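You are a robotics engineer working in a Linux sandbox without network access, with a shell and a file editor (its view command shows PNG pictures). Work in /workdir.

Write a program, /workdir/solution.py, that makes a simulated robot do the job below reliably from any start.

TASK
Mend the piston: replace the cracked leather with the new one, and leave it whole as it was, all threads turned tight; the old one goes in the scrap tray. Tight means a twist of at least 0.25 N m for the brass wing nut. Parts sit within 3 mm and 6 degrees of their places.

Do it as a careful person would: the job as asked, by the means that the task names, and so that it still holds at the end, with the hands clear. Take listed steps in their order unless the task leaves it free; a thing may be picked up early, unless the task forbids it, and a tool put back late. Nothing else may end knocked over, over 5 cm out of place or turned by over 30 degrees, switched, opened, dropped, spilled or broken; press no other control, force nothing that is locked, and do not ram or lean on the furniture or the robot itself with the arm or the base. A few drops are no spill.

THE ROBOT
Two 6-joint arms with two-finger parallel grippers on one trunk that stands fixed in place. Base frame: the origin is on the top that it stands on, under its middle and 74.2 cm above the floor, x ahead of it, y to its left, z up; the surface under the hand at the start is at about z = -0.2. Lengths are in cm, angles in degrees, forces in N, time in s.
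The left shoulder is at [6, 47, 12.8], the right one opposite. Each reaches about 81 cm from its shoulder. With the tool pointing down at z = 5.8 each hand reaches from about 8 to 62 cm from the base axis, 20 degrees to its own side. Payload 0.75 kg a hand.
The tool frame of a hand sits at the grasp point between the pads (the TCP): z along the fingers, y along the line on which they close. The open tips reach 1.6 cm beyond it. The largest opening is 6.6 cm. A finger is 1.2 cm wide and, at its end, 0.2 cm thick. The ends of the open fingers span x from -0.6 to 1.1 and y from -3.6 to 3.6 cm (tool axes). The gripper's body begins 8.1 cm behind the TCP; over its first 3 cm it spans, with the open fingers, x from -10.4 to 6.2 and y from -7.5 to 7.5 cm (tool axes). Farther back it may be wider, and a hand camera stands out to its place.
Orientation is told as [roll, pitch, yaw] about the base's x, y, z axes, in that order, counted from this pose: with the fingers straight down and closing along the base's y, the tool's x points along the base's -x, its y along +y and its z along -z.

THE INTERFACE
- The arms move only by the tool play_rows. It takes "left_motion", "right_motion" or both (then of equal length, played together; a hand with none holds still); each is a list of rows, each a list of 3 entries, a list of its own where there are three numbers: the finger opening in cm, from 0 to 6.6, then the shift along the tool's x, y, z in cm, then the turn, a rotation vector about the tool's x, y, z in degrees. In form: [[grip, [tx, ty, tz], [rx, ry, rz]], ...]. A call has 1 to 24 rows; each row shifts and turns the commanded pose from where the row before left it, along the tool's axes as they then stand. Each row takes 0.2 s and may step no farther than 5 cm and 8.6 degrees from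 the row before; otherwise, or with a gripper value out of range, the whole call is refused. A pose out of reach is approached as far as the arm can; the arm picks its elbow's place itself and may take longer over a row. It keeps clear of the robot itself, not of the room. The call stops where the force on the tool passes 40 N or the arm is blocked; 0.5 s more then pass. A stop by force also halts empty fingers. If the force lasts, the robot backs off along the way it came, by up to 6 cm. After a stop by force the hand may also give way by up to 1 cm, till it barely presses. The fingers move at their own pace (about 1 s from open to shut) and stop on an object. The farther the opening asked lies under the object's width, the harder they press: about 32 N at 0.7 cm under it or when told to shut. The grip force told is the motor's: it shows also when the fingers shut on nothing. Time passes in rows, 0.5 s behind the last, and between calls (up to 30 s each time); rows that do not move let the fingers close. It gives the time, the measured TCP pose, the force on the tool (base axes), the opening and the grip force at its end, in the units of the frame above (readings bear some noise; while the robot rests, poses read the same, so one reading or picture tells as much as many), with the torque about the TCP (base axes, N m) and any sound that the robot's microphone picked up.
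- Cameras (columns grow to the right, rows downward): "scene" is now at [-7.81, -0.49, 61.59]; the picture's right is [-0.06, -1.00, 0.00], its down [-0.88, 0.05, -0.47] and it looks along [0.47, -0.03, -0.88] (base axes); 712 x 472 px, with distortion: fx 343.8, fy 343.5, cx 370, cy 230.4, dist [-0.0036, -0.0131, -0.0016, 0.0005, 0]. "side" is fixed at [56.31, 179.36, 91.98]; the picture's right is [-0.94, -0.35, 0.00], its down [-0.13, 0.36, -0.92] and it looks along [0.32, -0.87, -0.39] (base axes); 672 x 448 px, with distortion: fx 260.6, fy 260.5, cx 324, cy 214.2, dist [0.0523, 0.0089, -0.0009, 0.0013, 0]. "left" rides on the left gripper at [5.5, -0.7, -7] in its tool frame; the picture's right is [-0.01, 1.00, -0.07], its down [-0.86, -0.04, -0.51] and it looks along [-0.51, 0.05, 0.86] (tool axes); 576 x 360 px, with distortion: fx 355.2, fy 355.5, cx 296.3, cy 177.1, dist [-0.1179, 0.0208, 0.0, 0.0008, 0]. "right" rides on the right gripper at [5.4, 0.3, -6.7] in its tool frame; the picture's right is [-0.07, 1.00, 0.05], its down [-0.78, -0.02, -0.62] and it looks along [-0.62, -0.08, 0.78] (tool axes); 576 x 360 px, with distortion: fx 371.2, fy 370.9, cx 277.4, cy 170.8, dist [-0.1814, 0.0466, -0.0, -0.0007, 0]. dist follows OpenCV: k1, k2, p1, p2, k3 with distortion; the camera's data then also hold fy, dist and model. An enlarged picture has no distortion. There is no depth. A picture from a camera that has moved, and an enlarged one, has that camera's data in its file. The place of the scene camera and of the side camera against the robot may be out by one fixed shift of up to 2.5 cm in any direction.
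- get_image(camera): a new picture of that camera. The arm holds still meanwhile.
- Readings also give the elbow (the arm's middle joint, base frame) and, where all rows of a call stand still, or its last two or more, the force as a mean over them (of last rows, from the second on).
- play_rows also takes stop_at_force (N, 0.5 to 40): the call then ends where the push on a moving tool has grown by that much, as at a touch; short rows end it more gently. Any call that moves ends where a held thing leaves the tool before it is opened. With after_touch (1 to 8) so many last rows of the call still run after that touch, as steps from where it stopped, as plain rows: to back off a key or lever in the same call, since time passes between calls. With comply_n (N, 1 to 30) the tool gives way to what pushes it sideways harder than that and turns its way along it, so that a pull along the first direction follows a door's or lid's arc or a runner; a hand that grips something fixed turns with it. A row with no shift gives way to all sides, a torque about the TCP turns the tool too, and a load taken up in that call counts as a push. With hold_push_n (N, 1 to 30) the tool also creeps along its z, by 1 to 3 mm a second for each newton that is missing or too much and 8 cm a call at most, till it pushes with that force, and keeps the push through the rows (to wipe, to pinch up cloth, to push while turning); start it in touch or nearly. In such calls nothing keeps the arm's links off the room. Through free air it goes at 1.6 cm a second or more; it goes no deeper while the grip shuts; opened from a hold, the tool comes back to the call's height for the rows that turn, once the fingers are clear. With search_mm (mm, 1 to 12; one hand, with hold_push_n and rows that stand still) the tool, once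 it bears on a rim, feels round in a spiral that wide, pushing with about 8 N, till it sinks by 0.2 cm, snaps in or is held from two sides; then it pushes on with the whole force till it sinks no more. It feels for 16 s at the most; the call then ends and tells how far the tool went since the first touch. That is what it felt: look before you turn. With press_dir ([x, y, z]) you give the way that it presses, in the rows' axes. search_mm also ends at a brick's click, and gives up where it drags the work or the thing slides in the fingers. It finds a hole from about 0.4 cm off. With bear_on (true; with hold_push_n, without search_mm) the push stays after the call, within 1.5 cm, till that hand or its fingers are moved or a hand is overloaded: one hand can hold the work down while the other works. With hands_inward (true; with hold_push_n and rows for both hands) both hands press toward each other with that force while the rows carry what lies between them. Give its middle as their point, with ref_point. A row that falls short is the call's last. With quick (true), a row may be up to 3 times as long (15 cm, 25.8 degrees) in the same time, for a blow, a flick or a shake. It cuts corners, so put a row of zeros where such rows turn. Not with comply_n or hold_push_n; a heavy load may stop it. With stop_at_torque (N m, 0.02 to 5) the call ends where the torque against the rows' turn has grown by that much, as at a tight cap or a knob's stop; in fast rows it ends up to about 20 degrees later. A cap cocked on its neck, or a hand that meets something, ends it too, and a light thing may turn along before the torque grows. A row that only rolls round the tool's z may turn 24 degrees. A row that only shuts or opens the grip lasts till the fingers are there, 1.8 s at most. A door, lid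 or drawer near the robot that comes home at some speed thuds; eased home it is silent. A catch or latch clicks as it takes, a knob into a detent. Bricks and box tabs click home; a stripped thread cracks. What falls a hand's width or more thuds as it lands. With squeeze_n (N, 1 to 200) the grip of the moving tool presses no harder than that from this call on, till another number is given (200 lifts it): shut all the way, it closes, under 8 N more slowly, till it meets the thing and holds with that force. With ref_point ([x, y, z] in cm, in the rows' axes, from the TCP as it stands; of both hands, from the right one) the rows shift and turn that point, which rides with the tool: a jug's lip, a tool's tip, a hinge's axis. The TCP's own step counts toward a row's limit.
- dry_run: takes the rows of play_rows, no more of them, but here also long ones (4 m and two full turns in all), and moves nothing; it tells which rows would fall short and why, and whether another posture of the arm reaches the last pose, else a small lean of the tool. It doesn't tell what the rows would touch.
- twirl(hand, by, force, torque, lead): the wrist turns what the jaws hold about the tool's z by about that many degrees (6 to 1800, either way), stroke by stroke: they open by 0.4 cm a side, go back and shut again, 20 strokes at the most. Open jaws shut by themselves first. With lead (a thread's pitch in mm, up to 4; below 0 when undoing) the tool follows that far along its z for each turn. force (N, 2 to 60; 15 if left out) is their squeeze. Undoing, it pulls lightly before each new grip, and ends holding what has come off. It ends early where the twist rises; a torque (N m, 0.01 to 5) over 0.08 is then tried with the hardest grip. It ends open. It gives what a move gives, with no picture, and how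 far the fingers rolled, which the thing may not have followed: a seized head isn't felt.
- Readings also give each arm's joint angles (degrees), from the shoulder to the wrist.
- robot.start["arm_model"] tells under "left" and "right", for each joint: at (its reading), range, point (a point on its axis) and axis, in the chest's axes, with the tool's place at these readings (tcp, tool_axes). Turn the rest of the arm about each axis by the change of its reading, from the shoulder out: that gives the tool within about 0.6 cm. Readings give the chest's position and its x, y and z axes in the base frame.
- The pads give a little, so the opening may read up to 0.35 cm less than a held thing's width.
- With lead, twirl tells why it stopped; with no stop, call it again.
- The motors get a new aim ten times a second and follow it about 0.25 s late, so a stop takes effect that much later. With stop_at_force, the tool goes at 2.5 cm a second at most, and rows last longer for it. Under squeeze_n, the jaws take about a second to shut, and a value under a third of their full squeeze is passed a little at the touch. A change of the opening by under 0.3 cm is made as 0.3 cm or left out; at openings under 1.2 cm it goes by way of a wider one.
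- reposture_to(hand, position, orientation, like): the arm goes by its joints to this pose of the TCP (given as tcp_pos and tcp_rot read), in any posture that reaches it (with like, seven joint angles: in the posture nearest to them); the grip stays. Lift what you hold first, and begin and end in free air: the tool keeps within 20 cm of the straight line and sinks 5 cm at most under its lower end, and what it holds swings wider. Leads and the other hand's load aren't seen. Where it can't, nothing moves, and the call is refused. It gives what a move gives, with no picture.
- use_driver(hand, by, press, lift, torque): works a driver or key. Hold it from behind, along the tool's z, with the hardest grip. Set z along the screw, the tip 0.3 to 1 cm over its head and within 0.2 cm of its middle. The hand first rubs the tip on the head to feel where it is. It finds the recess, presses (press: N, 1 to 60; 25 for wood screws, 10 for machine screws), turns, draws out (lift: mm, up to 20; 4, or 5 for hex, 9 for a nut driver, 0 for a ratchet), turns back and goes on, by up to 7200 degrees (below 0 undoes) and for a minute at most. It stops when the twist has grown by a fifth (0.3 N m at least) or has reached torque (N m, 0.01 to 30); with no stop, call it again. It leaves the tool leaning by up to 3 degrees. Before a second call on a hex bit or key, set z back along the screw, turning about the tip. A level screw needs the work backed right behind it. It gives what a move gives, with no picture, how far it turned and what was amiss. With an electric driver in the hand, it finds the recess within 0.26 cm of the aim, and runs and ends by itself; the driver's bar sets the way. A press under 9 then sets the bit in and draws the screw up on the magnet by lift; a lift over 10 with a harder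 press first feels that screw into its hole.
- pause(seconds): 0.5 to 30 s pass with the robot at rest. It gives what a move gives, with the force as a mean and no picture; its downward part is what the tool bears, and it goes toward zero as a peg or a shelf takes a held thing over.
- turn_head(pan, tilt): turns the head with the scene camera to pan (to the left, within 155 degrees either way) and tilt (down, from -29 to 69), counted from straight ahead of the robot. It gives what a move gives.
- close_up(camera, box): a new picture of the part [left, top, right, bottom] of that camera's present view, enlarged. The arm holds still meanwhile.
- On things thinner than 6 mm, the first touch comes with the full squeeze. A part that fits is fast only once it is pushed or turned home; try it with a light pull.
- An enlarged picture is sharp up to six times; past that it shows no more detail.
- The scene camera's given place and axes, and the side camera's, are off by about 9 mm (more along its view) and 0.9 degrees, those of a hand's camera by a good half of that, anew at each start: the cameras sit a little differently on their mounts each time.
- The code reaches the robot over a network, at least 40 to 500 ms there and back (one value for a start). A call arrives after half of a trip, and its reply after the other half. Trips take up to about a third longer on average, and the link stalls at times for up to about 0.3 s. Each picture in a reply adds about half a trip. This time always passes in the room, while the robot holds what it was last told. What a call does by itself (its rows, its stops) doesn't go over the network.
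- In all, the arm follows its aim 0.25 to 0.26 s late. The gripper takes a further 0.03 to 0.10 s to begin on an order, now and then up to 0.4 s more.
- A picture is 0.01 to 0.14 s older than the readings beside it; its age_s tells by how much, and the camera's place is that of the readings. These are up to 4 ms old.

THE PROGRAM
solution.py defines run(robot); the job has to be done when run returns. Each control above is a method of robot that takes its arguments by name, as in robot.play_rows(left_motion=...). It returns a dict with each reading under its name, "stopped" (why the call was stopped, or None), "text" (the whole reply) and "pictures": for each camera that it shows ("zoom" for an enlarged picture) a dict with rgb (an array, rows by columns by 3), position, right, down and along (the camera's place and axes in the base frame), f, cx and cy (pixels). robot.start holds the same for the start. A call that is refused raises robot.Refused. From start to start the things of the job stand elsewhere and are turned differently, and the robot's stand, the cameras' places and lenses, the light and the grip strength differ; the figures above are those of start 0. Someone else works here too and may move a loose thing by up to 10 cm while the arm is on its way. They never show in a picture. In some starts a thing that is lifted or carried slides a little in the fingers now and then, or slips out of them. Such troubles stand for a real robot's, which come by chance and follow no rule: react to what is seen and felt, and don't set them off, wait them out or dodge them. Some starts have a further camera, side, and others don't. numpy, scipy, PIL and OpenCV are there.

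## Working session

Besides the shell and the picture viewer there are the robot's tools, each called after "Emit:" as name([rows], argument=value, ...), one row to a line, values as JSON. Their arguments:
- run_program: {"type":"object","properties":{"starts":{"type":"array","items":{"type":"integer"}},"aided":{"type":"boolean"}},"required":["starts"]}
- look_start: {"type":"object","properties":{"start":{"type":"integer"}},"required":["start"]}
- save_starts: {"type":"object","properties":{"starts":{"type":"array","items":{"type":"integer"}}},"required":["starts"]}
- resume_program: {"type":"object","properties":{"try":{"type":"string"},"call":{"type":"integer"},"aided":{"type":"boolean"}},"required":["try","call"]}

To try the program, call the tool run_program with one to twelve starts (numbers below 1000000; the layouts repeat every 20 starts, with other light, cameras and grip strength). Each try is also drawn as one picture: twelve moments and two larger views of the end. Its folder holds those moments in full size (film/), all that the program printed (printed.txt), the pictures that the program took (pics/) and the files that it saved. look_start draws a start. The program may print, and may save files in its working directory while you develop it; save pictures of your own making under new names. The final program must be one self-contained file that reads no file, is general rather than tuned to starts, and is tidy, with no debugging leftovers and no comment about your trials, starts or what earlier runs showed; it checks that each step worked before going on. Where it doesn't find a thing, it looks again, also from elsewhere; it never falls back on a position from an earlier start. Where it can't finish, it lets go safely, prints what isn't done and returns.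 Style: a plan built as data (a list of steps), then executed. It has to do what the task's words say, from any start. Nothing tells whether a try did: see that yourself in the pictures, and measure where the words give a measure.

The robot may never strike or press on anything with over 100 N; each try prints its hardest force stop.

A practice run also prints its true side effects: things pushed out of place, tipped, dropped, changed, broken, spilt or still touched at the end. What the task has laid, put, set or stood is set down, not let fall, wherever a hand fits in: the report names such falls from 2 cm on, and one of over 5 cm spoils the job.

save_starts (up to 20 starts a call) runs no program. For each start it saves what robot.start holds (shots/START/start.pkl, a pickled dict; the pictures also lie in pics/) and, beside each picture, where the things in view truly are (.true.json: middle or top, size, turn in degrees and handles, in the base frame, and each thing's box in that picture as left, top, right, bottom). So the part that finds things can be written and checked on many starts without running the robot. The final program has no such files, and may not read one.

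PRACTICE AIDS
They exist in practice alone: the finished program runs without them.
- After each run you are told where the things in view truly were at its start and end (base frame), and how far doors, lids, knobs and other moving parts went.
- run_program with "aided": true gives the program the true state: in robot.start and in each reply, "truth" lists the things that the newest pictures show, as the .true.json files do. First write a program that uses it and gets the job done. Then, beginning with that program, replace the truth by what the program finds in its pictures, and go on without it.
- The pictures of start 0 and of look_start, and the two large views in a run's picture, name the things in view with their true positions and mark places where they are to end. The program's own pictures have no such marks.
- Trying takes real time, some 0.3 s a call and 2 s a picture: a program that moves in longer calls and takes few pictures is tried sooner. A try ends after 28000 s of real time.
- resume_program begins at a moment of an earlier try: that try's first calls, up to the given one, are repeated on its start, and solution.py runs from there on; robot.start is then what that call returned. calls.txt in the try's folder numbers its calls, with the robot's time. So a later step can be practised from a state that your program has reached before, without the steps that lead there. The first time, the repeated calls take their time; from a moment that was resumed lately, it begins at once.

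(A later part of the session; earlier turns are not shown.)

View /workdir/runs/063_start314/film.png

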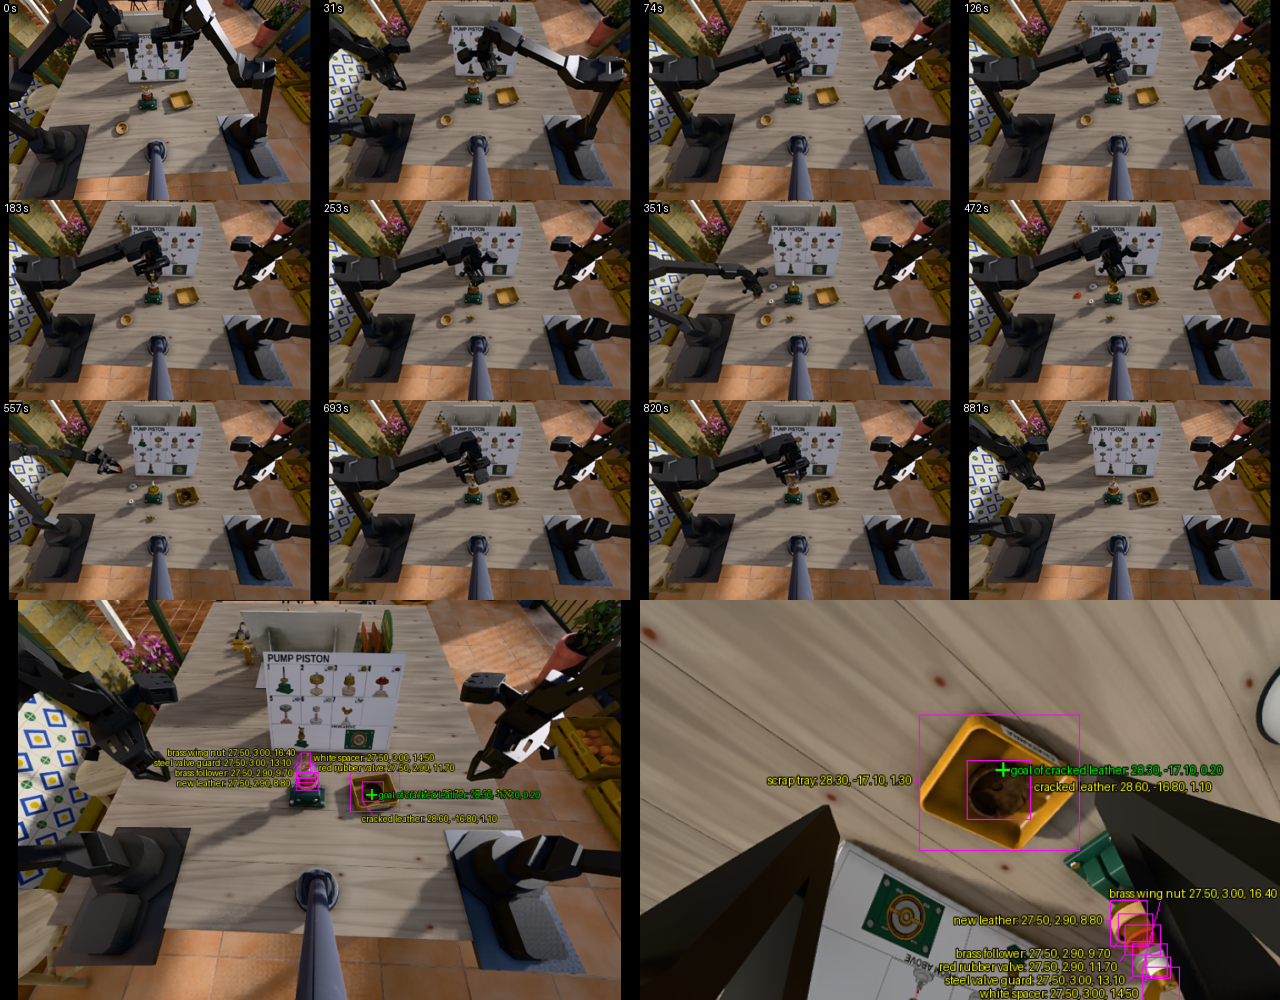

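```bash
cd /workdir && cmp solution.py runs/063_start785/solution.py && cmp solution.py runs/062_start300/solution.py && echo same; grep -c "" solution.py; grep -H -v "The piston is mended" runs/06[23]_start*/printed.txt | cut -c1-170; grep -l "The piston is mended" runs/06[23]_start*/printed.txt | wc -l; grep -n "#" solution.py | sed -n 1,120p | cut -c1-150
```

```text
same
1982
runs/062_start304/printed.txt:put on the new leather: the new leather is not where it was
runs/062_start307/printed.txt:put on the follower: the brass follower is not where it was
runs/062_start309/printed.txt:put on the valve guard: the steel valve guard is not where it was
runs/062_start311/printed.txt:take off the valve guard: the steel valve guard is not in the fingers
runs/062_start311/printed.txt:take off the rubber valve: the red rubber valve is not in the fingers
runs/063_start312/printed.txt:put on the valve guard: the steel valve guard is not where it was
runs/063_start313/printed.txt:unscrew the wing nut: stopped in row 21 (left hand): the held thing left the tool; the commanded pose is now the measured one
runs/063_start314/printed.txt:take off the valve guard: the steel valve guard is not in the fingers
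runs/063_start314/printed.txt:put on the rubber valve: stopped in row 5 (left hand): the held thing left the tool; the commanded pose is now the measured one
runs/063_start314/printed.txt:put on the rubber valve: stopped in row 8 (left hand): the held thing left the tool; the commanded pose is now the measured one
runs/063_start315/printed.txt:put on the new leather: the new leather is not where it was
runs/063_start315/printed.txt:put on the new leather: the new leather is not where it was
runs/063_start316/printed.txt:put on the new leather: the new leather is not where it was
runs/063_start319/printed.txt:put on the valve guard: the steel valve guard is not in the fingers
runs/063_start431/printed.txt:put the cracked leather in the tray: the cracked leather is not in the fingers
runs/063_start431/printed.txt:put on the follower: the brass follower is not where it was
24
20:# ---------------------------------------------------------------- poses
21:# Lengths are in cm, angles in degrees; a pose is a 4 x 4 matrix.
114:# ---------------------------------------------------------------- solids
115:# A solid gives points on the edges that a camera may see, with their
116:# directions, and tells which points it hides from a camera.
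233:# ---------------------------------------------------------------- pictures
442:# ---------------------------------------------------------------- shapes
443:# The piston's shapes are nominal; their common size factor is measured.
454:    height: float  # of the fingertips over the part's underside
462:    seat: float        # height of its underside on the piston
466:    other_faces: list  # (tilt, spin) with which it can lie, other than upright
467:    period: int = 0    # the turn after which it looks the same; 0 if it is plain round
574:FOREARM = lattice((-3, 3), (-3, 0, 3), range(10, 32, 2))  # from the elbow on
585:# ---------------------------------------------------------------- arms
614:    STRETCH = np.array([0.005, 0.013, 0.008, 0, 0.006, 0])  # how much farther a joint turns than it reads
615:    # A joint's lead, by term: constant, reach, direction, direction times reach.
619:    SCATTER = np.array([0.1, 0.17, 0.26, 0.12, 0.2, 0.16])  # of where a joint comes to rest
631:        self.camera = None  # its pose on the tool
632:        self.aim = None     # the commanded pose; after a stop it is known only roughly
637:    # Kinematics: waist, shoulder, elbow, forearm roll, wrist pitch, tool spin.
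672:    # Readings.
713:    # Moves.
745:            twist = (twist_between(self.aim, command) / left).round(2)  # as the robot rounds them
775:        # The joints' friction reads as a higher force on a stretched arm.
832:# ---------------------------------------------------------------- the bench
834:PIVOT = 13.0  # the piston's frame sits this high on the rod
857:        self.piston = None  # its pose
858:        self.nut = None     # the nut's pose in the piston's frame, while it is on the rod
860:        self.lying = {}     # the poses of loose parts
861:        self.any_face = {NEW_LEATHER}  # the parts that may not lie upright
932:# ---------------------------------------------------------------- hands
934:# The ways that a hand may take, in order: how high it goes, and how far it draws in toward its shoulder.
945:        self.held = self.section = None  # the part in the hand, and where it is gripped
946:        self.hold = None                 # its pose in the tool's frame
1073:        if part is FOLLOWER and on_rod:  # a jolt can wedge it in the leather
1076:        if part is VALVE and not on_rod:  # a firm grip would close its hole
1121:# ---------------------------------------------------------------- eyes
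1123:SEEN = 0.3    # the support from which a picture confirms a thing where it is expected
1124:FOUND = 0.42  # the support that it takes anywhere else
1125:SURE = 0.54   # the support at which a search ends at once
1136:        self.correction = np.eye(4)  # of the place that the head's camera is said to have
1138:        self.rods = {}  # the piston's pose as each arm saw it last from close by
1140:    # The head's camera.
1243:    # The hands' cameras.
1366:    # Searching.
1378:            support = min(support, view.least_support(bodies) + 0.15)  # a straight line is not enough
1380:            edge_count = max(len(visible_edges(bodies)[0]), 1)  # in sight or not
1398:        for _ in LEATHERS:  # these have one shape, so the cracked one has to be told by its shade
1448:# ---------------------------------------------------------------- the wing nut
1451:FLAT = 22.5   # the hub has flats that lie at this angle to the wings
1452:TIGHT = 0.43  # N m as read at the wrist: the 0.25 asked for, the joint's friction and a margin
1589:# ---------------------------------------------------------------- the job
1591:# Where, one after another, a part is tried on the rod's tip.
1596:# How a hand may lean to get at a part beside an obstacle.
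1603:    before: float  # at the grasp
1604:    after: float   # at the release
1605:    later: float   # the one for which the new place must have room
1619:    # Taking.
1704:    # Putting.
1746:        with suppress(Trouble):  # it can be set down by feel alone
1814:    # The steps.
1896:    # When a step fails.
1912:            hands.release()  # the part sticks on the rod
1929:                if self.hands.held and (count > 1 or self.hands.askew):  # for a fresh grip
```

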